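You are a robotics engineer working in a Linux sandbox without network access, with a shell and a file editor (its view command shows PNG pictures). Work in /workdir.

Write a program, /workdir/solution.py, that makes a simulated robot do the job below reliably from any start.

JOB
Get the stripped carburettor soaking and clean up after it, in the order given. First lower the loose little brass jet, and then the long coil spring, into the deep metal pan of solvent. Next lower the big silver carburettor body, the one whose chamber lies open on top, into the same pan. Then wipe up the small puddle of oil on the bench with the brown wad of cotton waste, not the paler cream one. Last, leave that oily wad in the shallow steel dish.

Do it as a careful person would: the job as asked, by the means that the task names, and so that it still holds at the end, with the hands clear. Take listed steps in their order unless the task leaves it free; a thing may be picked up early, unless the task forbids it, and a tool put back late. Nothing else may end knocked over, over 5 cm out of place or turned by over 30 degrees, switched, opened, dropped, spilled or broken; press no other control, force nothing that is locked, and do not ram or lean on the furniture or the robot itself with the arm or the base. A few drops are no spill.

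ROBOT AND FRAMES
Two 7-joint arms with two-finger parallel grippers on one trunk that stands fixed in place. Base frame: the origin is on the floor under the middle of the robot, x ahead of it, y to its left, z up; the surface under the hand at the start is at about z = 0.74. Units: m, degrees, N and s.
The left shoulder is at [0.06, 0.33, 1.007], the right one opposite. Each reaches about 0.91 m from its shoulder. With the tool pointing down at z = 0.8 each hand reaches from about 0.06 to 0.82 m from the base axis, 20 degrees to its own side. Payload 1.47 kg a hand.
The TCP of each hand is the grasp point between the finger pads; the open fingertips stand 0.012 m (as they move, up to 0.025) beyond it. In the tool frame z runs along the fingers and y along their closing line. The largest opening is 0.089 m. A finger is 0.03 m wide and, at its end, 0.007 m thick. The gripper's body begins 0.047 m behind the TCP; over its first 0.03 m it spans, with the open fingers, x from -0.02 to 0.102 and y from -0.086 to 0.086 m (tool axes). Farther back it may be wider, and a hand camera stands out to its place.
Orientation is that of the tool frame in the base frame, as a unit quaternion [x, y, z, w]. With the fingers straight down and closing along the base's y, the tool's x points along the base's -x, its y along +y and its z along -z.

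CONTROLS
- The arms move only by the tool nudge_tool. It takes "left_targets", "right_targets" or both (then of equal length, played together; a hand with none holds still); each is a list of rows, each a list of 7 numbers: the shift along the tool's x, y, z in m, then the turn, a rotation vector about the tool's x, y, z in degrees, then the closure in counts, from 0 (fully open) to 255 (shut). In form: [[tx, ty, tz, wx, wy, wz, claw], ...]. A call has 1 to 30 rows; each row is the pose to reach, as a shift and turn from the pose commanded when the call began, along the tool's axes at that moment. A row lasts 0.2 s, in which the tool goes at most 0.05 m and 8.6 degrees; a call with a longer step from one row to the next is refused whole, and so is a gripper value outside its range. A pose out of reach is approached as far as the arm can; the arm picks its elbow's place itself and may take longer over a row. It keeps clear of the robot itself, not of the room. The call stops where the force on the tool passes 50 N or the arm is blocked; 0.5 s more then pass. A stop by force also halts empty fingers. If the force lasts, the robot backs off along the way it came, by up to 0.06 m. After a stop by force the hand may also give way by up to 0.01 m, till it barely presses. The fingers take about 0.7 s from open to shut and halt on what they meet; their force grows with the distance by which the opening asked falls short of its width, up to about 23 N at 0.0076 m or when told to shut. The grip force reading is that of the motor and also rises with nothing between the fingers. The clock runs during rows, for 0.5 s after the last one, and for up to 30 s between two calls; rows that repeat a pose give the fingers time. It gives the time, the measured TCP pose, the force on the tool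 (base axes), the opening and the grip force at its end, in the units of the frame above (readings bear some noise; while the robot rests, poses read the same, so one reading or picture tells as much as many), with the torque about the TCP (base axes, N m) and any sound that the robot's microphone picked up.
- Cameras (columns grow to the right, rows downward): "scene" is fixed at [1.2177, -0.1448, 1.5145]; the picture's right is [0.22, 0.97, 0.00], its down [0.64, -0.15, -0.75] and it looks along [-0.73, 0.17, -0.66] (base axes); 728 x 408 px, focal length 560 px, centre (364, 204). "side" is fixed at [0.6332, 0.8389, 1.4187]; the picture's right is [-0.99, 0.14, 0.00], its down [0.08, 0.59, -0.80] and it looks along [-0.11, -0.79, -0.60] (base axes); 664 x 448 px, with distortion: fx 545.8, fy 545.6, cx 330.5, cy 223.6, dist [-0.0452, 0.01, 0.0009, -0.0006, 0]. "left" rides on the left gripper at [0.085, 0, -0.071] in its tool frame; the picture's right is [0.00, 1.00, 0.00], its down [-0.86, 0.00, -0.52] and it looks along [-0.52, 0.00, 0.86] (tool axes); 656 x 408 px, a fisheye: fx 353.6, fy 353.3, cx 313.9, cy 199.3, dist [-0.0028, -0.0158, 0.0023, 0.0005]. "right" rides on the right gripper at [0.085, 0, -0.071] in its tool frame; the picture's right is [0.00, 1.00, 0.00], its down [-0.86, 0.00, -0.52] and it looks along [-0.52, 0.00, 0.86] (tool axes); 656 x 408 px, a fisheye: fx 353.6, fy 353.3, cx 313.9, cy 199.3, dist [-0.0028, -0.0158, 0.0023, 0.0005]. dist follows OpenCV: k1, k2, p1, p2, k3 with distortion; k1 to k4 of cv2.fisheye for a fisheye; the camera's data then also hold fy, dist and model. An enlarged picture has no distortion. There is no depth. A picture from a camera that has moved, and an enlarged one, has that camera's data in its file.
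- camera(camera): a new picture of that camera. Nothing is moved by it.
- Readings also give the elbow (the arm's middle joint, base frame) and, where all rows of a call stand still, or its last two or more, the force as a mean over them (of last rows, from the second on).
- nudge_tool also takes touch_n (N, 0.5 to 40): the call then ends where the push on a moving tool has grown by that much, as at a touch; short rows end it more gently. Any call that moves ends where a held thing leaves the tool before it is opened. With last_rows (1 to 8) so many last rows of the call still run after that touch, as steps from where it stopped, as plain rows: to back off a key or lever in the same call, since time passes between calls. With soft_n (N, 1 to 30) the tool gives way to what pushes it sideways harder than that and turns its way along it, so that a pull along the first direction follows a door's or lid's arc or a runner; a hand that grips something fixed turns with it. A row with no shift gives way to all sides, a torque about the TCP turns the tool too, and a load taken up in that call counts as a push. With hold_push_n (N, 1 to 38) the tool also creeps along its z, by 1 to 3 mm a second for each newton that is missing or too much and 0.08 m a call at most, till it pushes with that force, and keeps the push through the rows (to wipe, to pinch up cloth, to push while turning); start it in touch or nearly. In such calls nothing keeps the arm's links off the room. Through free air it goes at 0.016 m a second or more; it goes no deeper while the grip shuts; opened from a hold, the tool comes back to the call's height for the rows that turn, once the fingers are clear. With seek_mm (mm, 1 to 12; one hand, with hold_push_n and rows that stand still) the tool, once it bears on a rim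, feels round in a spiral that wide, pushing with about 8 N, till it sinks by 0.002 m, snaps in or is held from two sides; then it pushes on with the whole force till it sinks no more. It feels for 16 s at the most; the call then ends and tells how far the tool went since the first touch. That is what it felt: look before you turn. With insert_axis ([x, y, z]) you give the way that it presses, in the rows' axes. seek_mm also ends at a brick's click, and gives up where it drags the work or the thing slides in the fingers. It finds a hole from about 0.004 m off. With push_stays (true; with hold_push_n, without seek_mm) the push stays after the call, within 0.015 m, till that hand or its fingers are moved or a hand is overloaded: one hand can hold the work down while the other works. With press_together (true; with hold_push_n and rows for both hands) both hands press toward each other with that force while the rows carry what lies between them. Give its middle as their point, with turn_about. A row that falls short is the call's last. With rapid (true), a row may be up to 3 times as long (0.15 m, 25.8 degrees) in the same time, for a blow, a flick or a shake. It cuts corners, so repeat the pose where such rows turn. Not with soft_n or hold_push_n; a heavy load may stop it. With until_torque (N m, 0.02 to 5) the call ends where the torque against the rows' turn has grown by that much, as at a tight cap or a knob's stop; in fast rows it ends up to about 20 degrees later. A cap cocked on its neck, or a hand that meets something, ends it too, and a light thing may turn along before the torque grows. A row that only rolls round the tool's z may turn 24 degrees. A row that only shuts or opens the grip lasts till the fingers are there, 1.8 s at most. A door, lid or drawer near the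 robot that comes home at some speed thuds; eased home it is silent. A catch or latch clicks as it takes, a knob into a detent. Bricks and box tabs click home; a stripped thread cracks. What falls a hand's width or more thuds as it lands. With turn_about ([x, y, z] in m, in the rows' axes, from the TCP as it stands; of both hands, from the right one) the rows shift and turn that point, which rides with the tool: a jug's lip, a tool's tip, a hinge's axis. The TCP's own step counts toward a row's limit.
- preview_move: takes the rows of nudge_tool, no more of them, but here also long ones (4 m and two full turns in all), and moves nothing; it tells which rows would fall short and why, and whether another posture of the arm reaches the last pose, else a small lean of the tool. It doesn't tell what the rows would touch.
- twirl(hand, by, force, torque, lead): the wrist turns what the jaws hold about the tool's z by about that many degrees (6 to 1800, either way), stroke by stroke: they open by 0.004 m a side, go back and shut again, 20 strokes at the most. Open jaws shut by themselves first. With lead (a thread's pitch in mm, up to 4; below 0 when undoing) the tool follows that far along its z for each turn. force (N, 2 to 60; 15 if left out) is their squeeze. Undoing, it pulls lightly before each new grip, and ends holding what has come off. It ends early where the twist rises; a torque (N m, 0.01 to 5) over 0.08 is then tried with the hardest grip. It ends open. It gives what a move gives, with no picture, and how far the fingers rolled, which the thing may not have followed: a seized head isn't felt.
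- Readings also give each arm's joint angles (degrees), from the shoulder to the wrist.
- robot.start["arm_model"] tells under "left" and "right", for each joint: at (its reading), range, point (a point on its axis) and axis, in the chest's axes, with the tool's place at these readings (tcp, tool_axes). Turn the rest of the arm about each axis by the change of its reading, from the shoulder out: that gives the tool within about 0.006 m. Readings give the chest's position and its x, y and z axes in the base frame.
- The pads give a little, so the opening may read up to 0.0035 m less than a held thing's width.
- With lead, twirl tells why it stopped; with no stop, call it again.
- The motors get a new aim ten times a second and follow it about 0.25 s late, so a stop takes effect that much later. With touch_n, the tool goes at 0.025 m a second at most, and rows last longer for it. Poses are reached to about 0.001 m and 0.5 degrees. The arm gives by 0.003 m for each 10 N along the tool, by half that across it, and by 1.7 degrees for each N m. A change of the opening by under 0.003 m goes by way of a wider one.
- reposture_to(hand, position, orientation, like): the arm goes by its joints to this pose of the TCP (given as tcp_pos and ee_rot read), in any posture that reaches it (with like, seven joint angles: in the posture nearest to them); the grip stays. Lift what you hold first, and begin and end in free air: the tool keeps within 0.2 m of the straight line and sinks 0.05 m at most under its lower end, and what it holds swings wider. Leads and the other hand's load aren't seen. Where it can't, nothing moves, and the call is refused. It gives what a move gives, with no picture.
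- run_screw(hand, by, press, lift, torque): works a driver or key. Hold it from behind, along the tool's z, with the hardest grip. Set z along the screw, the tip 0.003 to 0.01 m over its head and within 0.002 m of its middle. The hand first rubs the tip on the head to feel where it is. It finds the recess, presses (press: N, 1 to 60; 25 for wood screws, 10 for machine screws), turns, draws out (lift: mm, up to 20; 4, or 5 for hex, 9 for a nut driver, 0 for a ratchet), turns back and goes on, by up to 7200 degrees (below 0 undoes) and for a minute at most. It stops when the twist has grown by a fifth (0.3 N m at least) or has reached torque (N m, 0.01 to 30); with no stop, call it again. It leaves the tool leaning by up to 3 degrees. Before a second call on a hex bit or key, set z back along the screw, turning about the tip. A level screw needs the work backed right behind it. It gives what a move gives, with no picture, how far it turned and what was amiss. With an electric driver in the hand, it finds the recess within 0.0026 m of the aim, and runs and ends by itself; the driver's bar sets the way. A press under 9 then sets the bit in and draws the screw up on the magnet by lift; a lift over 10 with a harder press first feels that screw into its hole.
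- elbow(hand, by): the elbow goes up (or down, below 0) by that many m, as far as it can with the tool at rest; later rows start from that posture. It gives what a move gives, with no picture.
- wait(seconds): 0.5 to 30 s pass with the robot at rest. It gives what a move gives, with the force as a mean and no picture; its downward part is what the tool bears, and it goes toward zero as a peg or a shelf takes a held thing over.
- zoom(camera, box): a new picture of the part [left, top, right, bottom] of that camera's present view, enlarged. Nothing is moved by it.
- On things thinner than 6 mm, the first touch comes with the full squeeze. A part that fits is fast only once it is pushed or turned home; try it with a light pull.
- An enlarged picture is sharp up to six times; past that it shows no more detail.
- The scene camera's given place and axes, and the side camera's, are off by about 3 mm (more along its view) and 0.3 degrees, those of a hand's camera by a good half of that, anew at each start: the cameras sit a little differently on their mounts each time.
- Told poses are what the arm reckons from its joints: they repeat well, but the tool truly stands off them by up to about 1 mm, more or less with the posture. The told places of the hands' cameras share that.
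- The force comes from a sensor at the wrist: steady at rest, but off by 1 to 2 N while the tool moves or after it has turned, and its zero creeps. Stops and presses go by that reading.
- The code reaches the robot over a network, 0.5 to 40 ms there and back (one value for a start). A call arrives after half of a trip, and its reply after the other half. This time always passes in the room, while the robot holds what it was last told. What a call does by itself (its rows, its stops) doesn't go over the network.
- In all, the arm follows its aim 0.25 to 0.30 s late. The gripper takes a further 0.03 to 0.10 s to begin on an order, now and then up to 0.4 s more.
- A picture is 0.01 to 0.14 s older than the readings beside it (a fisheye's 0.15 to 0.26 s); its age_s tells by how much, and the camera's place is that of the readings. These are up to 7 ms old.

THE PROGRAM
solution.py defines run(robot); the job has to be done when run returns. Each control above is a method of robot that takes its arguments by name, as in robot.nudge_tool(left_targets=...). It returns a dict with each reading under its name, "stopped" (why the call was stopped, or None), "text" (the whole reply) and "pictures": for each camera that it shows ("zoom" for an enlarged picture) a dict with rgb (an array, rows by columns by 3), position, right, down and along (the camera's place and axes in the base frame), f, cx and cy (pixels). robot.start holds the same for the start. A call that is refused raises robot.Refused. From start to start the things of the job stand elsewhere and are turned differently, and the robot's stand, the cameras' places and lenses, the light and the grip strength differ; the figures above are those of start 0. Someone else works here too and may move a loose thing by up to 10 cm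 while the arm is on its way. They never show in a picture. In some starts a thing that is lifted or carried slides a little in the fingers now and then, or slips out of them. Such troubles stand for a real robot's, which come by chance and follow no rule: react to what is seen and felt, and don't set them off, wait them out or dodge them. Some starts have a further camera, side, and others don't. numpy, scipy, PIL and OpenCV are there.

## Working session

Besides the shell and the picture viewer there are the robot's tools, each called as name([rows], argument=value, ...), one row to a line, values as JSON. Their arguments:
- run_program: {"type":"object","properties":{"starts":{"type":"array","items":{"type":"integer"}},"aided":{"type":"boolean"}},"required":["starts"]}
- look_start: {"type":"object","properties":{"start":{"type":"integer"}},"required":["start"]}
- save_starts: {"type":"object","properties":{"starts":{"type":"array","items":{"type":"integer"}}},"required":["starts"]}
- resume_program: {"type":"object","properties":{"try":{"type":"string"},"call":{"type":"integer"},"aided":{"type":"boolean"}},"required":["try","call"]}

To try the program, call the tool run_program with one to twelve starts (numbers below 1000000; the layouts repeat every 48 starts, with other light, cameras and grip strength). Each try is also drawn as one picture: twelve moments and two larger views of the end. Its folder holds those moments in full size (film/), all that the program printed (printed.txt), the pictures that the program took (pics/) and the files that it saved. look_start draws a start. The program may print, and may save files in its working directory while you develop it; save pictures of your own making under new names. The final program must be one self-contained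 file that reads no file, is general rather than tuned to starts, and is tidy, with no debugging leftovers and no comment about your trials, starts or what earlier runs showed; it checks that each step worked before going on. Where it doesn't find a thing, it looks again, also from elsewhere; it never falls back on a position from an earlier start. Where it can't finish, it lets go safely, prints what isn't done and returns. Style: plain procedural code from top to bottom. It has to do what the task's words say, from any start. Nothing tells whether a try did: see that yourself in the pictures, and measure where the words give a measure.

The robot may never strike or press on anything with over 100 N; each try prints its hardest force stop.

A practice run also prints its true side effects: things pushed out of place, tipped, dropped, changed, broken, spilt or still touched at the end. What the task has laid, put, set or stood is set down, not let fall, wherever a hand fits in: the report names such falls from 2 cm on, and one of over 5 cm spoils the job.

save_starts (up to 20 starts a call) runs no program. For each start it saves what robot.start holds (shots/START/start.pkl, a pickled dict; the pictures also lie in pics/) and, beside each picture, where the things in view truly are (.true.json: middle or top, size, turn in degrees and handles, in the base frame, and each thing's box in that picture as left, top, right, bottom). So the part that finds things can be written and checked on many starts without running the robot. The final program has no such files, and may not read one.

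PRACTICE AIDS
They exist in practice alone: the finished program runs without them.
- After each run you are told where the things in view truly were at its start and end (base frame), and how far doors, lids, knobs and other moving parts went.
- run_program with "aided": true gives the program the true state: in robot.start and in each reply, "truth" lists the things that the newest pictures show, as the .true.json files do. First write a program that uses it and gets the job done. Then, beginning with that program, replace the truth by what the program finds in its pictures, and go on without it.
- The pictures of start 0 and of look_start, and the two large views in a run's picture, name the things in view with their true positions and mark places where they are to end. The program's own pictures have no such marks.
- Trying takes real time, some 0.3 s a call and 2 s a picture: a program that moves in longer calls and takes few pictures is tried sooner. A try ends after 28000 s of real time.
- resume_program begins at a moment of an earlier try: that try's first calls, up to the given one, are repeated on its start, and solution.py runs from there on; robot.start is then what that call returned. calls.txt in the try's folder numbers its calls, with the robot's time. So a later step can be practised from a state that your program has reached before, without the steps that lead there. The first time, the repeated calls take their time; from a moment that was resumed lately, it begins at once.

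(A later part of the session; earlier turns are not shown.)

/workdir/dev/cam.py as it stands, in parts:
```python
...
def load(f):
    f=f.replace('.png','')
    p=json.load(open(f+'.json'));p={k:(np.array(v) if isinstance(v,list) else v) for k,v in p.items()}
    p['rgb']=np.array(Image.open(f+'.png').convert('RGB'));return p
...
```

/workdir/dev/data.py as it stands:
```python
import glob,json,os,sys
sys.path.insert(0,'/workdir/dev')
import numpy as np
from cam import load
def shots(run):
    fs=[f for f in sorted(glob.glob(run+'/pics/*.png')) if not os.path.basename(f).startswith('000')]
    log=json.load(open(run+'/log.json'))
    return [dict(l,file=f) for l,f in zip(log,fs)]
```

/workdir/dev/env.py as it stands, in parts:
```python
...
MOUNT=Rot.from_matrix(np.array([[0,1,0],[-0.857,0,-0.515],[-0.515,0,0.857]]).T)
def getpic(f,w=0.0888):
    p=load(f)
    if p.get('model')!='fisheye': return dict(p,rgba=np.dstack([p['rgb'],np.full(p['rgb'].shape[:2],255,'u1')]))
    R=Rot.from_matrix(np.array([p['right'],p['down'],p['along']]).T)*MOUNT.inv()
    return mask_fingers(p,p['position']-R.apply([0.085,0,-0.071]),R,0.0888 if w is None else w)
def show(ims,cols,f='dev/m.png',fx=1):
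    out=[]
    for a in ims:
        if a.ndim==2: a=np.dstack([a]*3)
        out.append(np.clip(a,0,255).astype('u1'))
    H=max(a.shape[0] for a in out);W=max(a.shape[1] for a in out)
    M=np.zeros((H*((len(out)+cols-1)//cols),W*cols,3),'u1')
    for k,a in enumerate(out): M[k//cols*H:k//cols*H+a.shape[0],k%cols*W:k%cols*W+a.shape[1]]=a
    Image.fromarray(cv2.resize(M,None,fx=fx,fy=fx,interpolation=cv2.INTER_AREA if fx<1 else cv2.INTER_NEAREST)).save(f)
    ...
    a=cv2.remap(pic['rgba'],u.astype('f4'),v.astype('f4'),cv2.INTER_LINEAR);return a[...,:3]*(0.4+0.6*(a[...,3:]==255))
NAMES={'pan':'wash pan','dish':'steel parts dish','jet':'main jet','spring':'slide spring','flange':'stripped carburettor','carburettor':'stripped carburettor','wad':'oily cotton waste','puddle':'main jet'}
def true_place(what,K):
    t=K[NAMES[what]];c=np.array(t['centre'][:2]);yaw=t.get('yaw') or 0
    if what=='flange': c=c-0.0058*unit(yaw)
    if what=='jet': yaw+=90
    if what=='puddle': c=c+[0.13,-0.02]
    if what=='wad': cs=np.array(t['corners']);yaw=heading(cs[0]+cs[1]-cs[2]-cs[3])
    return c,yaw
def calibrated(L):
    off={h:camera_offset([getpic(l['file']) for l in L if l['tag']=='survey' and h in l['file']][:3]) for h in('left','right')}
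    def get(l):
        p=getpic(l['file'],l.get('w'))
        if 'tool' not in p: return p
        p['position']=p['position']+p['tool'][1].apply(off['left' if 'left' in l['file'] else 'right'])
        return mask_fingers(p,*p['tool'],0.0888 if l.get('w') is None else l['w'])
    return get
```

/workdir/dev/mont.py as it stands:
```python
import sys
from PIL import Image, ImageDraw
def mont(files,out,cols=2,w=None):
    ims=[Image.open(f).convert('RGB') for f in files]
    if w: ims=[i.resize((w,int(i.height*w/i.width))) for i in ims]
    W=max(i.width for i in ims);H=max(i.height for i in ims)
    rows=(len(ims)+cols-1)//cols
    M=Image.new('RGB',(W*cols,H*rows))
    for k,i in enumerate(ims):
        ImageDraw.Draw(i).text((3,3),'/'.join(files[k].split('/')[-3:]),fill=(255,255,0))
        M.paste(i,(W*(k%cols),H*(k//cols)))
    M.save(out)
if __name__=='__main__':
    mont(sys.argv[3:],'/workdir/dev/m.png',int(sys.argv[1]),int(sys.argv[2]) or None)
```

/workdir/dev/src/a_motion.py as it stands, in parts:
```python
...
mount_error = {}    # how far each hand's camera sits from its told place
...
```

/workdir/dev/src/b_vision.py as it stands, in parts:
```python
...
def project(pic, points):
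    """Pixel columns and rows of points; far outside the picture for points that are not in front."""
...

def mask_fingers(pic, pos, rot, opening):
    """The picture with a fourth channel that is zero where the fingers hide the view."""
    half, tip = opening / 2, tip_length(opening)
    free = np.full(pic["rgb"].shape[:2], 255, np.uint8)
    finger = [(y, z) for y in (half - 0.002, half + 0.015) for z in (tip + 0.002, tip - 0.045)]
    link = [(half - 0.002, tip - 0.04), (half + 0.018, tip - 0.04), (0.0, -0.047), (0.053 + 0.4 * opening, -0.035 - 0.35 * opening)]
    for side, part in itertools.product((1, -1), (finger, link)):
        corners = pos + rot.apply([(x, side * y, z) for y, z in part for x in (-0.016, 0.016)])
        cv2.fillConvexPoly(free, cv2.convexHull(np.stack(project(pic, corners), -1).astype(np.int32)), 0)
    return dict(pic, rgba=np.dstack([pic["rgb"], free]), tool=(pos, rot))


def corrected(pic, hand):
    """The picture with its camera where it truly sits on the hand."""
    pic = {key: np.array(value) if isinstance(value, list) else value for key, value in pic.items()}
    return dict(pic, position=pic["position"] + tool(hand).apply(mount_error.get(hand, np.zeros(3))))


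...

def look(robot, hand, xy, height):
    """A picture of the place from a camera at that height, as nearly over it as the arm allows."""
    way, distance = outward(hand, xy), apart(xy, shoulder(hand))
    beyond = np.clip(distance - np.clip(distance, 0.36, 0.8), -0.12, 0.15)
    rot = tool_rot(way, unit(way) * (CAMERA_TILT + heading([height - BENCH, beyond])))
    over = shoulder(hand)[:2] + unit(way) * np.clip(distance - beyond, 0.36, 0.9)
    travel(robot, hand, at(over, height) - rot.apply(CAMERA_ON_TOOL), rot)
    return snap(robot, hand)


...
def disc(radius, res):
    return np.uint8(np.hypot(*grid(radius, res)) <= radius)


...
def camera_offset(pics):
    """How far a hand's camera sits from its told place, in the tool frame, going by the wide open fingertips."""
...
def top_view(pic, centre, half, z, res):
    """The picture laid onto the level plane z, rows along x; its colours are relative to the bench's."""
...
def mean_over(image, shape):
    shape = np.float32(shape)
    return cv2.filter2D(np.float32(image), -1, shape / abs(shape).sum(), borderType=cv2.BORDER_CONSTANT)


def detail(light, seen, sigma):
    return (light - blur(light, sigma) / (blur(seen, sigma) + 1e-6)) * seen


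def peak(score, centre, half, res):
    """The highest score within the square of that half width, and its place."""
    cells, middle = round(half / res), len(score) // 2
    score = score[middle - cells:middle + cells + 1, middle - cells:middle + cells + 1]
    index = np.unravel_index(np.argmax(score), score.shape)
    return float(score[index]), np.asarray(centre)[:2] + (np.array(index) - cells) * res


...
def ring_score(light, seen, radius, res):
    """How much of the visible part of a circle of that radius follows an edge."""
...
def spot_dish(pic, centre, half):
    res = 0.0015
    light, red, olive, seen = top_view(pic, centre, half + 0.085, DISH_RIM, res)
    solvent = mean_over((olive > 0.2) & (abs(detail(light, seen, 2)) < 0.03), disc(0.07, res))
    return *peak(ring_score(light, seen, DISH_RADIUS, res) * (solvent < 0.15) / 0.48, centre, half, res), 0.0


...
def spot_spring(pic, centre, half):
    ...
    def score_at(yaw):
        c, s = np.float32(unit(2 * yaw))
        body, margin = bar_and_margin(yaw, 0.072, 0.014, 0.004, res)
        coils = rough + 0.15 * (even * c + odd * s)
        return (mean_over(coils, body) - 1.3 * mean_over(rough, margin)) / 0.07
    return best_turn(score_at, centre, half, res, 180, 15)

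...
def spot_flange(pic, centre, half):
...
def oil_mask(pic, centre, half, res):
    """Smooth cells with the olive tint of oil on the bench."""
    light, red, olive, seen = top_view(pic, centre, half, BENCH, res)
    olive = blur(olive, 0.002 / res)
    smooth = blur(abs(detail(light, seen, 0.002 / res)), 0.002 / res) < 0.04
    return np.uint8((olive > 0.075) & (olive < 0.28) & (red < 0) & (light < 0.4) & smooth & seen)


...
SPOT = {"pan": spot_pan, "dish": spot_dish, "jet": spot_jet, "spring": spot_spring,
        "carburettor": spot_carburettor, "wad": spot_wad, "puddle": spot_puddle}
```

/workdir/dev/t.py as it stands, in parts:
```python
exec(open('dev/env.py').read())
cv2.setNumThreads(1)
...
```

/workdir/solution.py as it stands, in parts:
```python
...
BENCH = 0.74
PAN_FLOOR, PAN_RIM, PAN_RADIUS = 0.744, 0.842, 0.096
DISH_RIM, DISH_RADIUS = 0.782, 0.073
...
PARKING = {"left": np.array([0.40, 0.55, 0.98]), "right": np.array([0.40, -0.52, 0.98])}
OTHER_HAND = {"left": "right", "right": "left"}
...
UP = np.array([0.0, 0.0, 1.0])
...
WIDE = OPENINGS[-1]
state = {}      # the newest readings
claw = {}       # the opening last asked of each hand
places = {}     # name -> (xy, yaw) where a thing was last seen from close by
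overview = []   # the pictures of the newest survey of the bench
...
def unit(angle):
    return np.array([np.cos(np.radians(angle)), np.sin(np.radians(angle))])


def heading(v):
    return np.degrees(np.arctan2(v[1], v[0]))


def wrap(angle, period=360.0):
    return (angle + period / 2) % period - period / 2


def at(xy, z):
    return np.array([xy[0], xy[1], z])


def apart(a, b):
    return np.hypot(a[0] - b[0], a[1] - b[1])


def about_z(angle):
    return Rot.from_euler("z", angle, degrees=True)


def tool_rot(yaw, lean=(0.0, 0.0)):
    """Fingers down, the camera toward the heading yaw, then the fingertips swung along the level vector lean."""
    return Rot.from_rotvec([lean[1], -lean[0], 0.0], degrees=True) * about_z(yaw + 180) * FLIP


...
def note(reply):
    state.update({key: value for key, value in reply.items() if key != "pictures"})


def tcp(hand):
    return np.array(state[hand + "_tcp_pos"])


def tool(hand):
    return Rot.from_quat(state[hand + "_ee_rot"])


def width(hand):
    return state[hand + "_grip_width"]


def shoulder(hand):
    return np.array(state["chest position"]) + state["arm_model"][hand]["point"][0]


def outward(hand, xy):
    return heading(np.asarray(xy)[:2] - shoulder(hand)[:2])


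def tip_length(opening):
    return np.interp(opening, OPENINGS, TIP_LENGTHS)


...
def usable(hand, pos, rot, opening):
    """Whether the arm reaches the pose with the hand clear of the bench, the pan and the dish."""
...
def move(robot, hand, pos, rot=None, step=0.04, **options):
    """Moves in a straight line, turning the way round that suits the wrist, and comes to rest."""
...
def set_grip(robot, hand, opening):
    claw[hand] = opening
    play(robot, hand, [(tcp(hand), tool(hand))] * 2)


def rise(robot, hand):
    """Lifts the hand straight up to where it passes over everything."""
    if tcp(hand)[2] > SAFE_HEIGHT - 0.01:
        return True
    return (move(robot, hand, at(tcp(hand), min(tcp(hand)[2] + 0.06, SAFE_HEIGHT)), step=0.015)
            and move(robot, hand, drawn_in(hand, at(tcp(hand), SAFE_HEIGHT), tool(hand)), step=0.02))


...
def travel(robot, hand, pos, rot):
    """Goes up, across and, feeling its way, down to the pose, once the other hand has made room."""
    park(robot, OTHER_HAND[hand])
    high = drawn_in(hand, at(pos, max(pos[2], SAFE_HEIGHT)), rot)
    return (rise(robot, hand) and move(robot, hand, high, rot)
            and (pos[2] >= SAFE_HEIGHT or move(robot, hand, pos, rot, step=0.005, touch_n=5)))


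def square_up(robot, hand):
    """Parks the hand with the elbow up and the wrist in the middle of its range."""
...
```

```bash
cd /workdir; python3 - <<'EOF'
s=open('dev/src/b_vision.py').read()
s=s.replace('''        return (mean_over(coils, body) - 1.3 * mean_over(rough, margin)) / 0.07
''','''        clutter = mean_over(rough, margin)
        return (mean_over(coils, body) - clutter - 3 * np.maximum(clutter - 0.035, 0)) / 0.1
''')
a=s.index('def mask_fingers');b=s.index('def corrected')
s=s[:a]+'''def hide(pic, points):
    """The picture with the convex body that these points span marked as not in view."""
    free = pic["rgba"][..., 3].copy()
    pixels = np.clip(np.stack(project(pic, points), -1), -5000, 5000)
    cv2.fillConvexPoly(free, cv2.convexHull(pixels.astype(np.int32)), 0)
    return dict(pic, rgba=np.dstack([pic["rgb"], free]))


def hide_pan(pic):
    return hide(pic, [at(places["pan"][0] + unit(angle) * (PAN_RADIUS + 0.005), z)
                      for angle in range(0, 360, 15) for z in (BENCH, PAN_RIM)])


def hide_fingers(pic, opening):
    half, tip, (pos, rot) = opening / 2, tip_length(opening), pic["tool"]
    finger = [(y, z) for y in (half - 0.002, half + 0.015) for z in (tip + 0.002, tip - 0.045)]
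    link = [(half - 0.002, tip - 0.04), (half + 0.018, tip - 0.04), (0.0, -0.047), (0.053 + 0.4 * opening, -0.035 - 0.35 * opening)]
    for side, part in itertools.product((1, -1), (finger, link)):
        pic = hide(pic, pos + rot.apply([(x, side * y, z) for y, z in part for x in (-0.016, 0.016)]))
    return pic


'''+s[b:]
a=s.index('def corrected');b=s.index('def look')
s=s[:a]+'''def prepared(pic, hand):
    """The picture with its camera where it truly sits on the hand, and a fourth channel for what is in view."""
    position = np.array(pic["position"]) + tool(hand).apply(mount_error.get(hand, np.zeros(3)))
    rgba = np.dstack([pic["rgb"], np.full(pic["rgb"].shape[:2], 255, np.uint8)])
    return dict(pic, position=position, rgba=rgba, hand=hand, tool=(tcp(hand), tool(hand)))


def snap(robot, hand):
    return hide_fingers(prepared(robot.camera(camera=hand)["pictures"][hand], hand), width(hand))


'''+s[b:]
s=s.replace('''    light, red, olive, seen = top_view(pic, centre, half + 0.085, DISH_RIM, res)
    solvent = mean_over((olive > 0.2) & (abs(detail(light, seen, 2)) < 0.03), disc(0.07, res))
    return *peak(ring_score(light, seen, DISH_RADIUS, res) * (solvent < 0.15) / 0.48, centre, half, res), 0.0
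''','''    light, _, _, seen = top_view(hide_pan(pic), centre, half + 0.085, DISH_RIM, res)
    return *peak(ring_score(light, seen, DISH_RADIUS, res) / 0.48, centre, half, res), 0.0
''')
s=s.replace("light, red, olive, seen = top_view(pic, centre, half, BENCH, res)","light, red, olive, seen = top_view(hide_pan(pic), centre, half, BENCH, res)")
open('dev/src/b_vision.py','w').write(s)
s=open('dev/env.py').read()
a=s.index('def getpic');b=s.index('def show')
s=s[:a]+'''def getpic(f,w=0.0888,off=(0,0,0)):
    p=load(f);p['rgba']=np.dstack([p['rgb'],np.full(p['rgb'].shape[:2],255,'u1')])
    if p.get('model')!='fisheye': return p
    R=Rot.from_matrix(np.array([p['right'],p['down'],p['along']]).T)*MOUNT.inv()
    p['tool']=(p['position']-R.apply([0.085,0,-0.071]),R);p['position']=p['position']+R.apply(off)
    return hide_fingers(p,0.0888 if w is None else w)
'''+s[b:]
a=s.index('    def get(l):')
s=s[:a]+'''    def get(l):
        places['pan']=true_place('pan',l['known']) if 'wash pan' in l.get('known',{}) else (np.array([5,5.]),0)
        return getpic(l['file'],l.get('w'),off['left' if 'left' in l['file'] else 'right'])
    return get
'''
open('dev/env.py','w').write(s)
L=__import__('json').load(open('runs/021_start51/log.json'))
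print([(l['tag'],l['known']['slide spring']['centre'][:2]) for l in L])
EOF
cat > dev/src/c_find.py <<'EOF'
# ---------------------------------------------------------------- finding things

SURVEYS = [[("right", (0.40, -0.22)), ("right", (0.68, -0.18)), ("left", (0.76, 0.20)), ("left", (0.57, 0.28)), ("left", (0.33, 0.13))],
           [("right", (0.30, -0.05)), ("right", (0.55, -0.42)), ("right", (0.84, -0.10)), ("left", (0.56, 0.02)),
            ("left", (0.86, 0.30)), ("left", (0.62, 0.52)), ("left", (0.32, 0.36))]]


def survey(robot, viewpoints):
    overview[:] = [look(robot, hand, xy, 1.10) for hand, xy in viewpoints]


def confirm(robot, hand, name, guess):
    """Looks from close above the guess and notes the thing's place if it is there or near by."""
    for _ in range(3):
        eye = hand if apart(guess, shoulder(hand)) < 0.9 and apart(guess, PARKING[OTHER_HAND[hand]]) > 0.3 else OTHER_HAND[hand]
        score, xy, yaw = SPOT[name](look(robot, eye, guess, 1.06 if name == "pan" else 1.02), guess, 0.12)
        if score >= 1 and apart(xy, guess) < 0.03:
            places[name] = xy, yaw
            return True
        if score < 0.6 or apart(xy, guess) < 0.01:
            break
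        guess = xy
    return False


def locate(robot, hand, name):
    """Finds a thing: where it was last seen, else where the survey suggests it, else in new surveys."""
    if name in places and confirm(robot, hand, name, places[name][0]):
        return True
    for viewpoints in (None, *SURVEYS):
        if viewpoints:
            survey(robot, viewpoints)
        hits = sorted((SPOT[name](pic, pic["position"], 0.3) for pic in overview), key=lambda hit: -hit[0])
        for index, (score, xy, _) in enumerate(hits):
            new = all(apart(xy, earlier[1]) > 0.06 for earlier in hits[:index])
            if new and score > 0.5 and confirm(robot, hand, name, xy):
                return True
    return False


def hover(robot, hand, name, plan, height):
    """Holds the hand over the pose that plan(xy, yaw) gives for a thing, once it is seen to be still there."""
    for _ in range(4):
        pose = plan(*places[name]) if locate(robot, hand, name) else None
        if pose is None:
            return None
        if travel(robot, hand, pose[0] + height * UP, pose[1]):
            score, xy, _ = SPOT[name](snap(robot, hand), places[name][0], 0.03)
            if score > 0.6 and apart(xy, places[name][0]) < (0.025 if name == "wad" else 0.008):
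                return pose
    return None


EOF
cat > dev/src/e_steps.py <<'EOF'
# ---------------------------------------------------------------- the jet and the spring

PART_WIDTHS = {"jet": (0.0025, 0.010), "spring": (0.009, 0.018)}
PINCH_OPENING = 0.032


def holding(hand, least):
    return claw[hand] < width(hand) and width(hand) > least and state[hand + "_grasp_force"] > 5


def fingertips_at(point, rot, opening):
    """The pose with the fingertips round the point and their lowest corner at its height."""
    slope = abs(rot.inv().apply(UP))
    return point - rot.apply(UP) * tip_length(opening) + UP * (0.015 * slope[0] + (opening / 2 + 0.008) * slope[1]), rot


def first_usable(hand, poses, opening):
    return next((pose for pose in poses if usable(hand, *pose, opening)), None)


def pinch_pose(xy, yaw):
    """Fingers astride a small bar on the bench, leaning along it only as far as reach or room demand."""
    near = outward("left", xy) + wrap(yaw - outward("left", xy), 180)
    options = itertools.product((0, 10, -10, 20, -20, 30, -30, 40, -40), (0, 20, -20), (near, near + 180))
    return first_usable("left", (fingertips_at(at(xy, BENCH), tool_rot(way + twist, unit(way + twist) * lean), PINCH_OPENING)
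                                 for lean, twist, way in options), PINCH_OPENING)


def dip_pose(pan, side, z):
    """Holds a small part low in the pan, as near the wall as the hand fits, which leaves the middle to the carburettor."""
    out = outward("left", pan)
    options = itertools.product((0.052, 0.046, 0.038, 0.028, 0.015), (0, 10, 20, 30))
    return first_usable("left", (fingertips_at(at(pan + unit(out + side) * radius, z), tool_rot(out, unit(out + side) * 17 + unit(out) * lean), 0.02)
                                 for radius, lean in options), 0.03)


def pick_part(robot, name):
    claw["left"] = PINCH_OPENING
    pose = hover(robot, "left", name, pinch_pose, 0.045)
    if pose is None:
        return None
    move(robot, "left", pose[0] - 0.003 * UP, pose[1], step=0.002, touch_n=2)
    if tcp("left")[2] > pose[0][2] + 0.004:
        return False
    move(robot, "left", tcp("left") + 0.001 * UP)
    set_grip(robot, "left", 0)
    if not PART_WIDTHS[name][0] < width("left") < PART_WIDTHS[name][1]:
        set_grip(robot, "left", PINCH_OPENING)
        return False
    return rise(robot, "left")


def soak_part(robot, name, side, z):
    """Lowers the jet or the spring into the pan, at that side of it and to that height."""
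    least = PART_WIDTHS[name][0]
    for _ in range(8):
        if not holding("left", least):
            if pick_part(robot, name) is None:
                return False
            continue
        pose = hover(robot, "left", "pan", lambda pan, _: dip_pose(pan, side, z), PAN_RIM + 0.035 - z)
        if pose is None:
            return False
        if not holding("left", least):
            continue
        if move(robot, "left", pose[0] + 0.01 * UP, pose[1], step=0.005, touch_n=4):
            move(robot, "left", pose[0] - 0.003 * UP, pose[1], step=0.002, touch_n=2)
        if tcp("left")[2] < pose[0][2] + 0.02 or not holding("left", least):
            set_grip(robot, "left", width("left") + 0.012)
            robot.wait(seconds=0.5)
            rise(robot, "left")
            return True
    return False


# ---------------------------------------------------------------- the carburettor

def soak_carburettor(robot):
    for _ in range(8):
        claw["left"] = claw["right"] = WIDE
        if not locate(robot, "left", "pan") or not locate(robot, "left", "carburettor"):
            return False
        if apart(places["carburettor"][0], places["pan"][0]) < 0.06:
            return True
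        body = carburettor_pose(robot)
        plan = body and plan_carry(*body)
        if not plan:
            continue
        hand, opening, least, grip, low, inside = plan
        if not take_carburettor(robot, hand, grip, opening, least, body):
            continue
        sunk = tcp(hand) - grip[0]
        low, inside = [pose and (pose[0] + sunk, pose[1]) for pose in (low, inside)]
        carried = move(robot, hand, tcp(hand) + 0.012 * UP, step=0.004) and move(robot, hand, low[0] + 0.012 * UP, low[1], step=0.012)
        if carried and inside and holding(hand, least):
            over = [(pose[0] + 0.125 * UP, pose[1]) for pose in (low, inside)]
            carried = all(holding(hand, least) and move(robot, hand, *pose, step=0.015) for pose in over)
            if carried and set_down(robot, hand, inside, least):
                places["carburettor"] = places["pan"]
            elif holding(hand, least):
                for pose in over[::-1]:
                    move(robot, hand, *pose, step=0.015)
                set_down(robot, hand, low, least)
        elif holding(hand, least):
            set_down(robot, hand, (tcp(hand) - 0.012 * UP, tool(hand)), least)
        set_grip(robot, hand, opening)
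        robot.wait(seconds=1)
        rise(robot, hand)
    return False


def set_down(robot, hand, pose, least):
    """Lowers the held thing till it bears on what lies under that pose; False if it met something sooner or was lost."""
    if tcp(hand)[2] < pose[0][2] + 0.02 or move(robot, hand, pose[0] + 0.015 * UP, pose[1], step=0.005, touch_n=5):
        move(robot, hand, pose[0] - 0.012 * UP, pose[1], step=0.002, touch_n=3.5)
    return holding(hand, least) and tcp(hand)[2] < pose[0][2] + 0.04


def take_carburettor(robot, hand, grip, opening, least, body):
    pos, rot = grip
    back = UP - rot.apply([0, 1, 0]) * rot.apply([0, 1, 0])[2]
    claw[hand] = opening
    if not travel(robot, hand, pos + 0.045 * back, rot):
        return False
    score, xy, _ = spot_flange(snap(robot, hand), body[0], 0.015)
    if score < 0.7 or apart(xy, body[0]) > 0.006:
        return False
    move(robot, hand, pos + 0.015 * back, rot, step=0.005, touch_n=3) and move(robot, hand, pos, rot, step=0.002, touch_n=1.5)
    if tcp(hand)[2] > pos[2] + 0.012:
        return False
    move(robot, hand, tcp(hand) + 0.001 * UP)
    set_grip(robot, hand, 0)
    if not holding(hand, least):
        set_grip(robot, hand, opening)
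        return False
    return True


# ---------------------------------------------------------------- the oil

def wad_pose(xy, yaw):
    out = outward("right", xy)
    near = out + wrap(yaw - out, 180)
    way = near - np.clip(near - out, -15, 15)
    options = itertools.product((0, 6, 12, 18, 25, 32, 40), (way + wrap(out - way, 180) * 0.5, out))
    return first_usable("right", (fingertips_at(at(xy, BENCH + 0.004), tool_rot(way, unit(toward) * lean), 0.045)
                                  for lean, toward in options), WIDE)


def pick_wad(robot):
    claw["right"] = WIDE
    pose = hover(robot, "right", "wad", wad_pose, 0.055)
    if pose is None:
        return None
    move(robot, "right", *pose, step=0.004, touch_n=8)
    for opening in (0.06, 0.045, 0.035):
        set_grip(robot, "right", opening)
    return rise(robot, "right")


def run(robot):
    note(robot.start)
    for hand in ("right", "left"):
        claw[hand] = WIDE
        square_up(robot, hand)
    survey(robot, SURVEYS[0])
    for hand in ("right", "left"):
        mount_error[hand] = camera_offset([pic for pic in overview if pic["hand"] == hand])
    for name, hand in (("pan", "left"), ("dish", "right"), ("wad", "right")):
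        if not locate(robot, hand, name):
            print("Not found:", name)
            return
    print(soak_part(robot, "jet", 0, PAN_FLOOR), soak_part(robot, "spring", 90, 0.778), soak_carburettor(robot))
    claw["left"] = WIDE
    locate(robot, "left", "puddle")
    pick_wad(robot)
    snap(robot, "right")
EOF
cat > dev/src/d_carb.py <<'EOF'
# ---------------------------------------------------------------- how to hold the carburettor

MIDDLE = np.array([0.55, 0.12])


def carburettor_pose(robot):
    xy = places["carburettor"][0]
    score, xy, yaw = spot_flange(snap(robot, "left"), xy, 0.03)
    return (at(xy, BENCH), about_z(yaw)) if score > 1 else None


def flange_grip(way, lean, twist=0):
    """In the body's frame: the lower corners of the leaning fingers dip beside the flange."""
    corner = np.array([0.005, 0, 0.061] if way % 180 == 0 else [0, 0.005, 0.070])
    rot = tool_rot(way + twist, unit(way + twist) * lean)
    return corner + rot.apply([0.015, 0, -tip_length(0.055)]), rot


def grips_for(rot):
    """(firm, opening, least width, pose in the body's frame), best first."""
    firm = [(True, 0.072, 0.04, flange_grip(way, lean)) for lean in (40, 35, 45, 30) for way in (0, 180)]
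    loose = [(False, 0.08, 0.04, flange_grip(way, lean, twist)) for twist in (0, -8, 8, -15, 15) for lean in (45, 52, 60) for way in (0, 180, -90, 90)]
    return firm + loose


def moved(pose, centre, goal, turn):
    """The pose after what it belongs to has been turned about the vertical and taken from centre to goal."""
    return at(goal, 0) + about_z(turn).apply(pose[0] - at(centre, 0)), about_z(turn) * pose[1]


def free_way(start, goal):
    """Whether the carburettor can pass low over the bench from start to goal."""
    for name, room in (("pan", 0.175), ("dish", 0.15), ("wad", 0.14)):
        gaps = apart(np.linspace(start, goal, 12).T, places[name][0])
        if gaps.min() < min(room, gaps[0] - 0.002) or gaps[-1] < room:
            return False
    return True


def plan_carry(origin, rot):
    """(hand, opening, least width, grip, pose after the low carry, pose in the pan or None if it is only fetched nearer)."""
    pan, centre = places["pan"][0], (origin + rot.apply([0.006, -0.002, 0.043]))[:2]
    grips = [(firm, opening, least, (origin + rot.apply(pos), rot * turn)) for firm, opening, least, (pos, turn) in grips_for(rot)]
    turns = sorted(range(-180, 180, 15), key=abs)
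    bed = pan - unit(outward("left", pan) + 30) * 0.008
    stops = [xy for xy in [centre] + [pan + unit(angle) * 0.185 for angle in range(0, 360, 10)] if free_way(centre, xy)]
    stops.sort(key=lambda xy: apart(xy, MIDDLE))
    for firm, opening, least, grip in grips:
        if not firm or not usable("left", *grip, opening):
            continue
        for stop, turn in itertools.product(stops, turns):
            low, inside = moved(grip, centre, stop, 0), moved(grip, centre, bed, turn)
            inside = inside[0] + (PAN_FLOOR - BENCH) * UP, inside[1]
            if all(usable("left", pos + z * UP, turned, opening) for pos, turned in (low, inside) for z in (0, 0.11)):
                return "left", opening, least, grip, low, inside
    shifts = sorted(itertools.product(np.arange(0, 0.3, 0.03), range(-60, 61, 15), (0, -30, 30, -60, 60)),
                    key=lambda shift: shift[0] + abs(shift[1]) / 1500 + abs(shift[2]) / 6000)
    for hand, (_, opening, least, grip) in itertools.product(("left", "right"), grips):
        if not usable(hand, *grip, opening):
            continue
        for distance, turn, bend in shifts:
            goal = centre + unit(heading(MIDDLE - centre) + bend) * distance
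            spare = goal + unit(outward("left", goal)) * 0.012
            if (free_way(centre, goal) and usable(hand, *moved(grip, centre, goal, turn), opening)
                    and any(firm and usable("left", *moved(pose, centre, spare, turn), wide) for firm, wide, _, pose in grips)):
                return hand, opening, least, grip, moved(grip, centre, goal, turn), None
    return None


EOF
cat > dev/hooks.py <<'EOF'


# ======== development hooks (never in the final program)
import json as _json, inspect as _inspect
_run = run
def _f(v): return np.round(np.asarray(v, float), 3).tolist()
def run(robot):
    out = open('trace.txt', 'w'); log = []; known = {t['name']: t for t in robot.start.get('truth', [])}
    def say(*a): print(f"{state.get('clock', 0):6.1f}", *a, file=out, flush=True)
    globals()['say'] = say; globals()['known'] = known
    def stack(): return '>'.join(f.function for f in _inspect.stack(0)[::-1] if f.function in globals() and f.function not in ('run', 'play', 'snap'))
    def wrap_spot(name, fn):
        def g(pic, centre, half):
            r = fn(pic, centre, half); say('  spot', name, half, round(r[0], 2), _f(r[1]), round(float(r[2]))); return r
        return g
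    for k in SPOT: SPOT[k] = wrap_spot(k, SPOT[k])
    globals()['spot_flange'] = wrap_spot('flange', spot_flange)
    class R:
        start = robot.start; Refused = robot.Refused; n = 0
        def __getattr__(s, k):
            def call(**a):
                r = getattr(robot, k)(**a); R.n += 1
                for t in r.get('truth') or []: known[t['name']] = t
                if k in ('camera', 'zoom'):
                    log.append(dict(tag='survey' if 'survey' in stack() else stack(), w=state.get(a['camera'] + '_grip_width'), known=dict(known), call=R.n, off={h: _f(v * 1000) for h, v in mount_error.items()}))
                    _json.dump(log, open('log.json', 'w')); say(R.n, k, a['camera'], stack())
                elif 'stopped' in r:
                    h = a.get('hand') or ('left' if 'left_targets' in a else 'right')
                    odd = [f'{x}={r[x]}' for x in r if 'reach' in x or x == 'heard' and r[x]]
                    say(R.n, stack(), h[0], _f(r[h + '_tcp_pos']), 'w', r[h + '_grip_width'], 'g', r[h + '_grasp_force'], 'F', r[h + '_wrist_force'], *odd, ('STOP ' + r['stopped'][:60]) if r['stopped'] else '')
                return r
            return call
    globals().get('dev_run', _run)(R())
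EOF
cat > dev/build.sh <<'EOF'
#!/bin/bash
# usage: build.sh [final | extra files]
cd /workdir
if [ "$1" = final ]; then cat dev/src/*.py > solution.py; else cat dev/src/*.py dev/hooks.py "$@" > solution.py; fi
python3 -c "import solution" && wc -l solution.py
EOF
chmod +x dev/build.sh; dev/build.sh
```

```text
[('survey', [0.411, 0.134]), ('survey', [0.411, 0.134]), ('survey', [0.411, 0.134]), ('survey', [0.411, 0.134]), ('survey', [0.411, 0.134]), ('jet', [0.411, 0.134]), ('jet hover', [0.411, 0.134]), ('spring', [0.411, 0.134]), ('spring hover', [0.339, 0.088]), ('pan', [0.339, 0.088]), ('carburettor', [0.339, 0.088]), ('puddle', [0.339, 0.088]), ('wad', [0.339, 0.088]), ('dish', [0.339, 0.088])]
829 solution.py
```

run_program(starts=[51,2], aided=true)

```text
start 51: the program ran to its end; ended at 324 s after 180 calls; force stops 0; side effects: cotton waste is still touched; picture: runs/022_start51/film.png
truly, at the start (base frame, m): main jet middle [0.446, -0.06, 0.743], turned -90.0 degrees; wash pan middle [0.746, 0.246, 0.791], turned 170.0 degrees; slide spring middle [0.411, 0.134, 0.748], turned 104.0 degrees; stripped carburettor middle [0.618, 0.047, 0.785], turned 115.0 degrees; oily cotton waste middle [0.767, -0.134, 0.756]; steel parts dish middle [0.468, -0.332, 0.761], turned -46.0 degrees; idle screw middle [0.624, 0.092, 0.819], turned to 180.0 degrees (shut 0.0, open 540.0); throttle lever middle [0.637, 0.084, 0.787], turned to -0.0 degrees (shut 0.0, open 75.0); choke knob middle [0.662, 0.062, 0.793], slid to 0.0 (shut 0.0, open 0.013)
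truly, at the end (base frame, m): main jet middle [0.796, 0.242, 0.747], turned -97.0 degrees; wash pan middle [0.746, 0.246, 0.791], turned 170.0 degrees; slide spring middle [0.744, 0.322, 0.809], turned -178.0 degrees; stripped carburettor middle [0.736, 0.242, 0.789], turned 115.0 degrees; oily cotton waste middle [0.759, -0.137, 0.883]; steel parts dish middle [0.468, -0.332, 0.761], turned -46.0 degrees; bowl screw middle [0.91, -0.089, 0.743], turned 72.0 degrees; plunger nut middle [0.928, -0.064, 0.746], turned -125.0 degrees; twin float middle [0.954, -0.101, 0.749], turned -67.0 degrees; bowl screw middle [0.96, -0.137, 0.743], turned 9.0 degrees; bowl screw middle [0.959, -0.045, 0.743], turned -69.0 degrees; bowl screw middle [0.954, -0.021, 0.743], turned -19.0 degrees; printed wrapper middle [0.992, -0.037, 0.74], its own corners [[0.838, -0.011, 0.746], [0.961, -0.191, 0.74], [1.146, -0.063, 0.744], [1.023, 0.116, 0.747]], 100% lying open; diaphragm cover middle [1.014, -0.091, 0.749], turned -80.0 degrees; jet needle middle [0.97, -0.289, 0.741], turned -44.0 degrees; float pin middle [0.953, -0.324, 0.741], turned -37.0 degrees
truly, parts that move: idle screw turns from 0 (shut) to 540 (open) degrees: 180 at the start, 180 to 180 on the way, 180 at the end; throttle lever turns from 0 (shut) to 75 (open) degrees: -0 at the start, -0 to -0 on the way, -0 at the end; choke knob slides from 0 (shut) to 13 (open) mm: 0 at the start, 0 to 0 on the way, 0 at the end
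True True False

start 2: the program ran to its end; ended at 415 s after 209 calls; force stops 0; side effects: cotton waste is still touched; picture: runs/022_start2/film.png
truly, at the start (base frame, m): main jet middle [0.346, 0.04, 0.743], turned -90.0 degrees; wash pan middle [0.503, 0.485, 0.791], turned -163.0 degrees; slide spring middle [0.236, 0.216, 0.748], turned 60.0 degrees; stripped carburettor middle [0.69, 0.181, 0.785], turned 93.0 degrees; oily cotton waste middle [0.667, -0.034, 0.756]; steel parts dish middle [0.298, -0.125, 0.761], turned -52.0 degrees; pilot jet middle [0.689, 0.188, 0.823], turned 93.0 degrees; idle screw middle [0.712, 0.22, 0.819], turned to 180.0 degrees (shut 0.0, open 540.0); throttle lever middle [0.722, 0.208, 0.787], turned to -0.0 degrees (shut 0.0, open 75.0)
truly, at the end (base frame, m): main jet middle [0.554, 0.503, 0.747], turned -73.0 degrees; wash pan middle [0.503, 0.485, 0.791], turned -163.0 degrees; slide spring middle [0.481, 0.542, 0.809], turned -180.0 degrees; stripped carburettor middle [0.497, 0.476, 0.789], turned 94.0 degrees; oily cotton waste middle [0.666, -0.034, 0.887]; steel parts dish middle [0.298, -0.125, 0.761], turned -52.0 degrees; pilot jet middle [0.497, 0.484, 0.827], turned 94.0 degrees; idle screw middle [0.519, 0.516, 0.823], turned to 180.0 degrees (shut 0.0, open 540.0); bowl screw middle [0.81, 0.011, 0.743], turned 72.0 degrees; plunger nut middle [0.828, 0.036, 0.746], turned -125.0 degrees; throttle lever middle [0.529, 0.503, 0.791], turned to -0.0 degrees (shut 0.0, open 75.0); twin float middle [0.854, -0.001, 0.749], turned -67.0 degrees; choke knob middle [0.543, 0.473, 0.797], slid to 0.0 (shut 0.0, open 0.013); bowl screw middle [0.86, -0.037, 0.743], turned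 9.0 degrees; bowl screw middle [0.859, 0.055, 0.743], turned -69.0 degrees; bowl screw middle [0.855, 0.079, 0.743], turned -19.0 degrees
truly, parts that move: idle screw turns from 0 (shut) to 540 (open) degrees: 180 at the start, 180 to 180 on the way, 180 at the end; throttle lever turns from 0 (shut) to 75 (open) degrees: -0 at the start, -0 to -0 on the way, -0 at the end; choke knob slides from 0 (shut) to 13 (open) mm: 0 at the start, 0 to 0 on the way, 0 at the end
True True False
```

```bash
cd /workdir; cut -c1-200 runs/022_start51/trace.txt | sed -n 22,135p
```

```text
  27.1   spot pan 0.3 0.37 [0.649, 0.188] 0
  27.1 18 locate>confirm>look>travel>move l [0.703, 0.253, 0.953] w 0.0887 g 0.1 F [0.2, -0.5, 0.9] 
  31.6 19 camera left locate>confirm>look
  31.6   spot pan 0.12 1.89 [0.744, 0.248] 0
  31.6   spot dish 0.3 1.27 [0.468, -0.328] 0
  31.6   spot dish 0.3 1.19 [0.473, -0.326] 0
  31.6   spot dish 0.3 0.67 [0.925, -0.002] 0
  31.6   spot dish 0.3 0.36 [0.53, 0.525] 0
  31.6   spot dish 0.3 0.53 [0.235, 0.056] 0
  31.6 20 locate>confirm>look>travel>park>move l [0.398, 0.549, 0.981] w 0.0887 g 0.1 F [0.4, -0.3, 0.9] 
  36.1 21 locate>confirm>look>travel>move r [0.431, -0.329, 0.915] w 0.0887 g 0.0 F [-5.9, -3.5, 5.2] 
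  38.3 22 camera right locate>confirm>look
  38.3   spot dish 0.12 1.34 [0.466, -0.332] 0
  38.3   spot wad 0.3 0.0 [0.403, -0.218] 0
  38.3   spot wad 0.3 2.63 [0.77, -0.128] 72
  38.3   spot wad 0.3 0.78 [0.761, -0.091] 134
  38.3   spot wad 0.3 0.23 [0.616, 0.005] 179
  38.3   spot wad 0.3 0.0 [0.349, 0.118] 0
  38.3 23 locate>confirm>look>travel>move r [0.736, -0.139, 0.915] w 0.0887 g 0.1 F [-5.2, -3.6, 5.1] 
  42.1 24 camera right locate>confirm>look
  42.1   spot wad 0.12 2.67 [0.769, -0.129] 71
  42.1   spot jet 0.3 1.67 [0.449, -0.056] 0
  42.1   spot jet 0.3 0.62 [0.951, -0.479] 98
  42.1   spot jet 0.3 0.36 [0.927, 0.327] 140
  42.1   spot jet 0.3 0.4 [0.542, 0.451] 80
  42.1   spot jet 0.3 1.64 [0.443, -0.057] 0
  42.1 25 soak_part>pick_part>hover>locate>confirm>look>travel>park>move r [0.398, -0.519, 0.979] w 0.0887 g 0.0 F [-5.4, -3.7, 3.7] 
  50.6 26 soak_part>pick_part>hover>locate>confirm>look>travel>move l [0.425, -0.03, 0.914] w 0.0315 g 0.1 F [0.8, -0.4, 0.9] 
  55.2 27 camera left soak_part>pick_part>hover>locate>confirm>look
  55.2   spot jet 0.12 1.71 [0.446, -0.06] 0
  55.2 28 soak_part>pick_part>hover>travel>move l [0.446, -0.061, 0.9] w 0.0315 g 0.0 F [0.3, -0.1, 0.8] 
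  59.5 29 soak_part>pick_part>hover>travel>move l [0.446, -0.06, 0.81] w 0.0315 g 0.0 F [0.1, 0.0, -0.1] 
  64.0 30 camera left soak_part>pick_part>hover
  64.0   spot jet 0.03 1.85 [0.447, -0.06] 0
  64.0 31 soak_part>pick_part>move l [0.446, -0.061, 0.765] w 0.0315 g 0.1 F [0.6, -0.3, 0.5] STOP stopped in row 25 (left hand): the force on the tool changed
  70.0 32 soak_part>pick_part>move l [0.446, -0.061, 0.766] w 0.0315 g 0.1 F [0.2, -0.2, 0.0] 
  71.0 33 soak_part>pick_part>set_grip l [0.446, -0.061, 0.766] w 0.0073 g 19.7 F [0.3, -0.3, 0.0] 
  72.4 34 soak_part>pick_part>rise>move l [0.446, -0.061, 0.826] w 0.0073 g 20.6 F [0.2, 0.0, 0.0] 
  74.2 35 soak_part>pick_part>rise>move l [0.446, -0.06, 0.9] w 0.0073 g 20.2 F [0.1, -0.3, -0.2] 
  75.8 36 soak_part>hover>locate>confirm>look>travel>move l [0.709, 0.251, 0.955] w 0.0073 g 19.9 F [0.3, -0.2, 0.4] 
  78.9 37 camera left soak_part>hover>locate>confirm>look
  78.9   spot pan 0.12 1.87 [0.744, 0.246] 0
  78.9 38 soak_part>hover>travel>move l [0.789, 0.241, 0.905] w 0.0073 g 19.8 F [0.2, -0.2, 0.1] 
  80.6 39 camera left soak_part>hover
  80.6   spot pan 0.03 1.74 [0.747, 0.248] 0
  80.6 40 soak_part>move l [0.789, 0.241, 0.783] w 0.0073 g 19.8 F [-0.1, -0.1, -0.1] 
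  86.5 41 soak_part>move l [0.788, 0.241, 0.772] w 0.0073 g 19.9 F [0.2, 0.1, 0.5] STOP stopped in row 8 (left hand): the force on the tool changed 
  88.7 42 soak_part>set_grip l [0.788, 0.241, 0.772] w 0.0192 g 0.2 F [0.1, 0.1, 0.8] 
  89.9 43 soak_part r [0.398, -0.519, 0.979] w 0.0887 g 0.0 F [-5.4, -3.6, 3.6] 
  89.9 44 soak_part>rise>move l [0.788, 0.241, 0.832] w 0.0192 g 0.0 F [-0.1, 0.1, 0.0] 
  92.7 45 soak_part>rise>move l [0.788, 0.241, 0.9] w 0.0192 g 0.1 F [0.0, 0.0, 0.0] 
  94.3   spot spring 0.3 0.44 [0.681, -0.386] 32
  94.3   spot spring 0.3 0.52 [0.981, -0.407] 45
  94.3   spot spring 0.3 0.61 [0.651, 0.325] 137
  94.3   spot spring 0.3 0.61 [0.702, 0.299] 161
  94.3   spot spring 0.3 0.86 [0.409, 0.137] 105
  94.3 46 soak_part>pick_part>hover>locate>confirm>look>travel>move l [0.377, 0.155, 0.915] w 0.032 g 0.1 F [0.1, 0.2, 0.4] 
 104.3 47 camera left soak_part>pick_part>hover>locate>confirm>look
 104.3   spot spring 0.12 1.19 [0.411, 0.133] 105
 104.3 48 soak_part>pick_part>hover>travel>move l [0.412, 0.134, 0.9] w 0.032 g 0.1 F [-0.3, 0.2, -0.4] 
 107.2 49 soak_part>pick_part>hover>travel>move l [0.411, 0.133, 0.81] w 0.032 g 0.0 F [-0.1, -0.1, 0.0] 
 111.6 50 camera left soak_part>pick_part>hover
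 111.6   spot spring 0.03 1.5 [0.411, 0.135] 101
 111.6 51 soak_part>pick_part>move l [0.411, 0.133, 0.765] w 0.032 g 0.4 F [-0.1, 0.3, 0.5] STOP stopped in row 26 (left hand): the force on the tool changed
 117.6 52 soak_part>pick_part>move l [0.411, 0.134, 0.766] w 0.032 g 0.1 F [0.1, 0.2, 0.0] 
 118.5 53 soak_part>pick_part>set_grip l [0.411, 0.134, 0.766] w 0.0152 g 19.9 F [0.1, 0.2, 0.1] 
 119.8 54 soak_part>pick_part>rise>move l [0.411, 0.133, 0.826] w 0.0152 g 19.6 F [0.0, 0.0, 0.0] 
 121.5 55 soak_part>pick_part>rise>move l [0.411, 0.134, 0.9] w 0.0152 g 20.0 F [0.1, 0.0, 0.0] 
 123.1 56 soak_part>hover>locate>confirm>look>travel>move l [0.709, 0.251, 0.955] w 0.0152 g 20.3 F [0.1, -0.2, 0.2] 
 126.1 57 camera left soak_part>hover>locate>confirm>look
 126.1   spot pan 0.12 1.86 [0.744, 0.248] 0
 126.1 58 soak_part>hover>travel>move l [0.749, 0.292, 0.906] w 0.0152 g 19.9 F [0.0, -0.4, -0.2] 
 128.3 59 camera left soak_part>hover
 128.3   spot pan 0.03 1.69 [0.746, 0.249] 0
 128.3 60 soak_part>move l [0.749, 0.292, 0.819] w 0.0152 g 19.5 F [0.1, 0.1, -0.1] 
 132.8 61 soak_part>move l [0.75, 0.292, 0.805] w 0.0152 g 19.9 F [0.0, 0.1, 0.2] 
 135.2 62 soak_part>set_grip l [0.75, 0.292, 0.805] w 0.026 g 0.0 F [-0.1, 0.2, 0.1] 
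 136.4 63 soak_part r [0.398, -0.519, 0.979] w 0.0887 g 0.0 F [-5.2, -3.5, 3.6] 
 136.4 64 soak_part>rise>move l [0.75, 0.292, 0.865] w 0.026 g 0.1 F [0.1, 0.0, -0.1] 
 139.3 65 soak_part>rise>move l [0.75, 0.291, 0.9] w 0.026 g 0.0 F [0.2, -0.2, -0.1] 
 140.4 66 soak_carburettor>locate>confirm>look>travel>move l [0.708, 0.252, 0.955] w 0.0887 g 0.0 F [0.1, 0.1, 0.3] 
 142.5 67 camera left soak_carburettor>locate>confirm>look
 142.5   spot pan 0.12 1.89 [0.744, 0.248] 0
 142.5   spot carburettor 0.3 0.6 [0.635, -0.37] 0
 142.5   spot carburettor 0.3 1.47 [0.617, 0.043] 0
 142.5   spot carburettor 0.3 0.72 [0.647, 0.281] 0
 142.5   spot carburettor 0.3 1.69 [0.618, 0.059] 0
 142.5   spot carburettor 0.3 0.69 [0.277, 0.099] 0
 142.5 68 soak_carburettor>locate>confirm>look>travel>move l [0.586, 0.074, 0.915] w 0.0887 g 0.2 F [0.3, -0.1, 0.2] 
 145.1 69 camera left soak_carburettor>locate>confirm>look
 145.1   spot carburettor 0.12 1.21 [0.622, 0.057] 0
 145.1 70 camera left soak_carburettor>carburettor_pose
 145.1   spot flange 0.03 1.4 [0.62, 0.043] 115
 145.1 71 soak_carburettor>take_carburettor>travel>move l [0.617, 0.05, 0.9] w 0.072 g 0.0 F [0.5, 0.3, 0.0] 
 149.7 72 soak_carburettor>take_carburettor>travel>move l [0.616, 0.05, 0.872] w 0.072 g 0.2 F [0.1, -0.1, 0.0] 
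 151.7 73 camera left soak_carburettor>take_carburettor
 151.7   spot flange 0.015 1.4 [0.62, 0.043] 115
 151.7 74 soak_carburettor>take_carburettor>move l [0.617, 0.051, 0.843] w 0.072 g 0.1 F [0.2, 0.2, -0.2] 
 155.6 75 soak_carburettor>take_carburettor>move l [0.617, 0.051, 0.828] w 0.072 g 0.3 F [-0.1, -0.2, -0.2] 
 158.0 76 soak_carburettor>take_carburettor>move l [0.617, 0.051, 0.828] w 0.072 g 0.0 F [0.0, -0.2, 0.1] 
 159.0 77 soak_carburettor>take_carburettor>set_grip l [0.616, 0.051, 0.83] w 0.0553 g 19.6 F [0.3, -0.3, 2.3] 
 160.4 78 soak_carburettor>move l [0.617, 0.051, 0.841] w 0.0553 g 20.0 F [-0.1, -0.1, -4.7] 
 162.0 79 soak_carburettor>move l [0.581, 0.156, 0.842] w 0.0553 g 20.2 F [0.0, -0.1, -4.8] 
 164.8 80 soak_carburettor>move l [0.581, 0.156, 0.955] w 0.0553 g 19.5 F [-0.1, -0.2, -4.7] 
 167.2 81 soak_carburettor>move l [0.734, 0.245, 0.959] w 0.0553 g 19.9 F [-0.4, -0.3, -4.8] 
 170.4 82 soak_carburettor>set_down>move l [0.734, 0.245, 0.849] w 0.0553 g 20.2 F [0.0, 0.0, -3.9] 
 175.6 83 soak_carburettor>set_down>move l [0.734, 0.245, 0.834] w 0.0553 g 20.1 F [-0.1, -0.2, -2.4] STOP stopped in row 11 (left hand): the force on the tool changed
 178.3 84 soak_carburettor>set_grip l [0.734, 0.245, 0.834] w 0.0715 g 0.1 F [-0.2, 0.2, 0.0] 
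 179.4 85 soak_carburettor r [0.398, -0.519, 0.979] w 0.0887 g 0.0 F [-5.1, -3.5, 3.8] 
 179.4 86 soak_carburettor>rise>move l [0.734, 0.245, 0.894] w 0.0715 g 0.1 F [-0.2, 0.0, -0.1] 
 182.8 87 soak_carburettor>rise>move l [0.734, 0.245, 0.9] w 0.0715 g 0.0 F [-0.3, 0.1, -0.1] 
 183.8 88 soak_carburettor>locate>confirm>look>travel>move l [0.708, 0.252, 0.955] w 0.0887 g 0.1 F [-0.4, -0.2, 0.1] 
 186.6 89 camera left soak_carburettor>locate>confirm>look
 186.6   spot pan 0.12 1.91 [0.744, 0.248] 0
```

```bash
cd /workdir; R=runs/022_start51/pics; ls $R/*.png | tail -3; python3 dev/mont.py 3 656 $R/057_left.png $R/067_left.png $R/089_left.png $R/073_left.png $(ls $R/*.png | tail -2); tail -12 runs/022_start51/trace.txt | cut -c1-200
```

```text
runs/022_start51/pics/201_right.png
runs/022_start51/pics/204_right.png
runs/022_start51/pics/212_right.png
 305.6   spot wad 0.12 2.69 [0.769, -0.13] 72
 305.6 171 pick_wad>hover>travel>move r [0.759, -0.134, 0.9] w 0.0887 g 0.0 F [-4.4, -3.3, 3.7] 
 307.9 172 pick_wad>hover>travel>move r [0.768, -0.131, 0.825] w 0.0887 g 0.1 F [0.0, -0.2, -0.1] 
 311.9 173 camera right pick_wad>hover
 311.9   spot wad 0.03 2.52 [0.771, -0.126] 66
 311.9 174 pick_wad>move r [0.767, -0.131, 0.77] w 0.0887 g 0.0 F [0.2, -0.1, 0.3] 
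 315.7 175 pick_wad>set_grip r [0.767, -0.131, 0.77] w 0.0612 g 2.7 F [0.4, -0.1, 1.3] 
 317.1 176 pick_wad>set_grip r [0.767, -0.131, 0.771] w 0.0467 g 6.5 F [0.2, -0.3, 2.2] 
 318.5 177 pick_wad>set_grip r [0.767, -0.131, 0.771] w 0.0375 g 9.1 F [0.5, -0.5, 2.4] 
 320.5 178 pick_wad>rise>move r [0.767, -0.131, 0.83] w 0.0375 g 8.9 F [-0.1, -0.2, -0.3] 
 322.1 179 pick_wad>rise>move r [0.759, -0.134, 0.9] w 0.0375 g 8.5 F [0.1, -0.1, -0.2] 
 323.7 180 camera right Traceback (most recent call last):
  File "/workdir/dev/mont.py", line 14, in <module>
    mont(sys.argv[3:],'/workdir/dev/m.png',int(sys.argv[1]),int(sys.argv[2]) or None)
    ~~~~^^^^^^^^^^^^^^^^^^^^^^^^^^^^^^^^^^^^^^^^^^^^^^^^^^^^^^^^^^^^^^^^^^^^^^^^^^^^^
  File "/workdir/dev/mont.py", line 4, in mont
    ims=[Image.open(f).convert('RGB') for f in files]
         ~~~~~~~~~~^^^
    fp = builtins.open(filename, "rb")
FileNotFoundError: [Errno 2] No such file or directory: 'runs/022_start51/pics/057_left.png'
```

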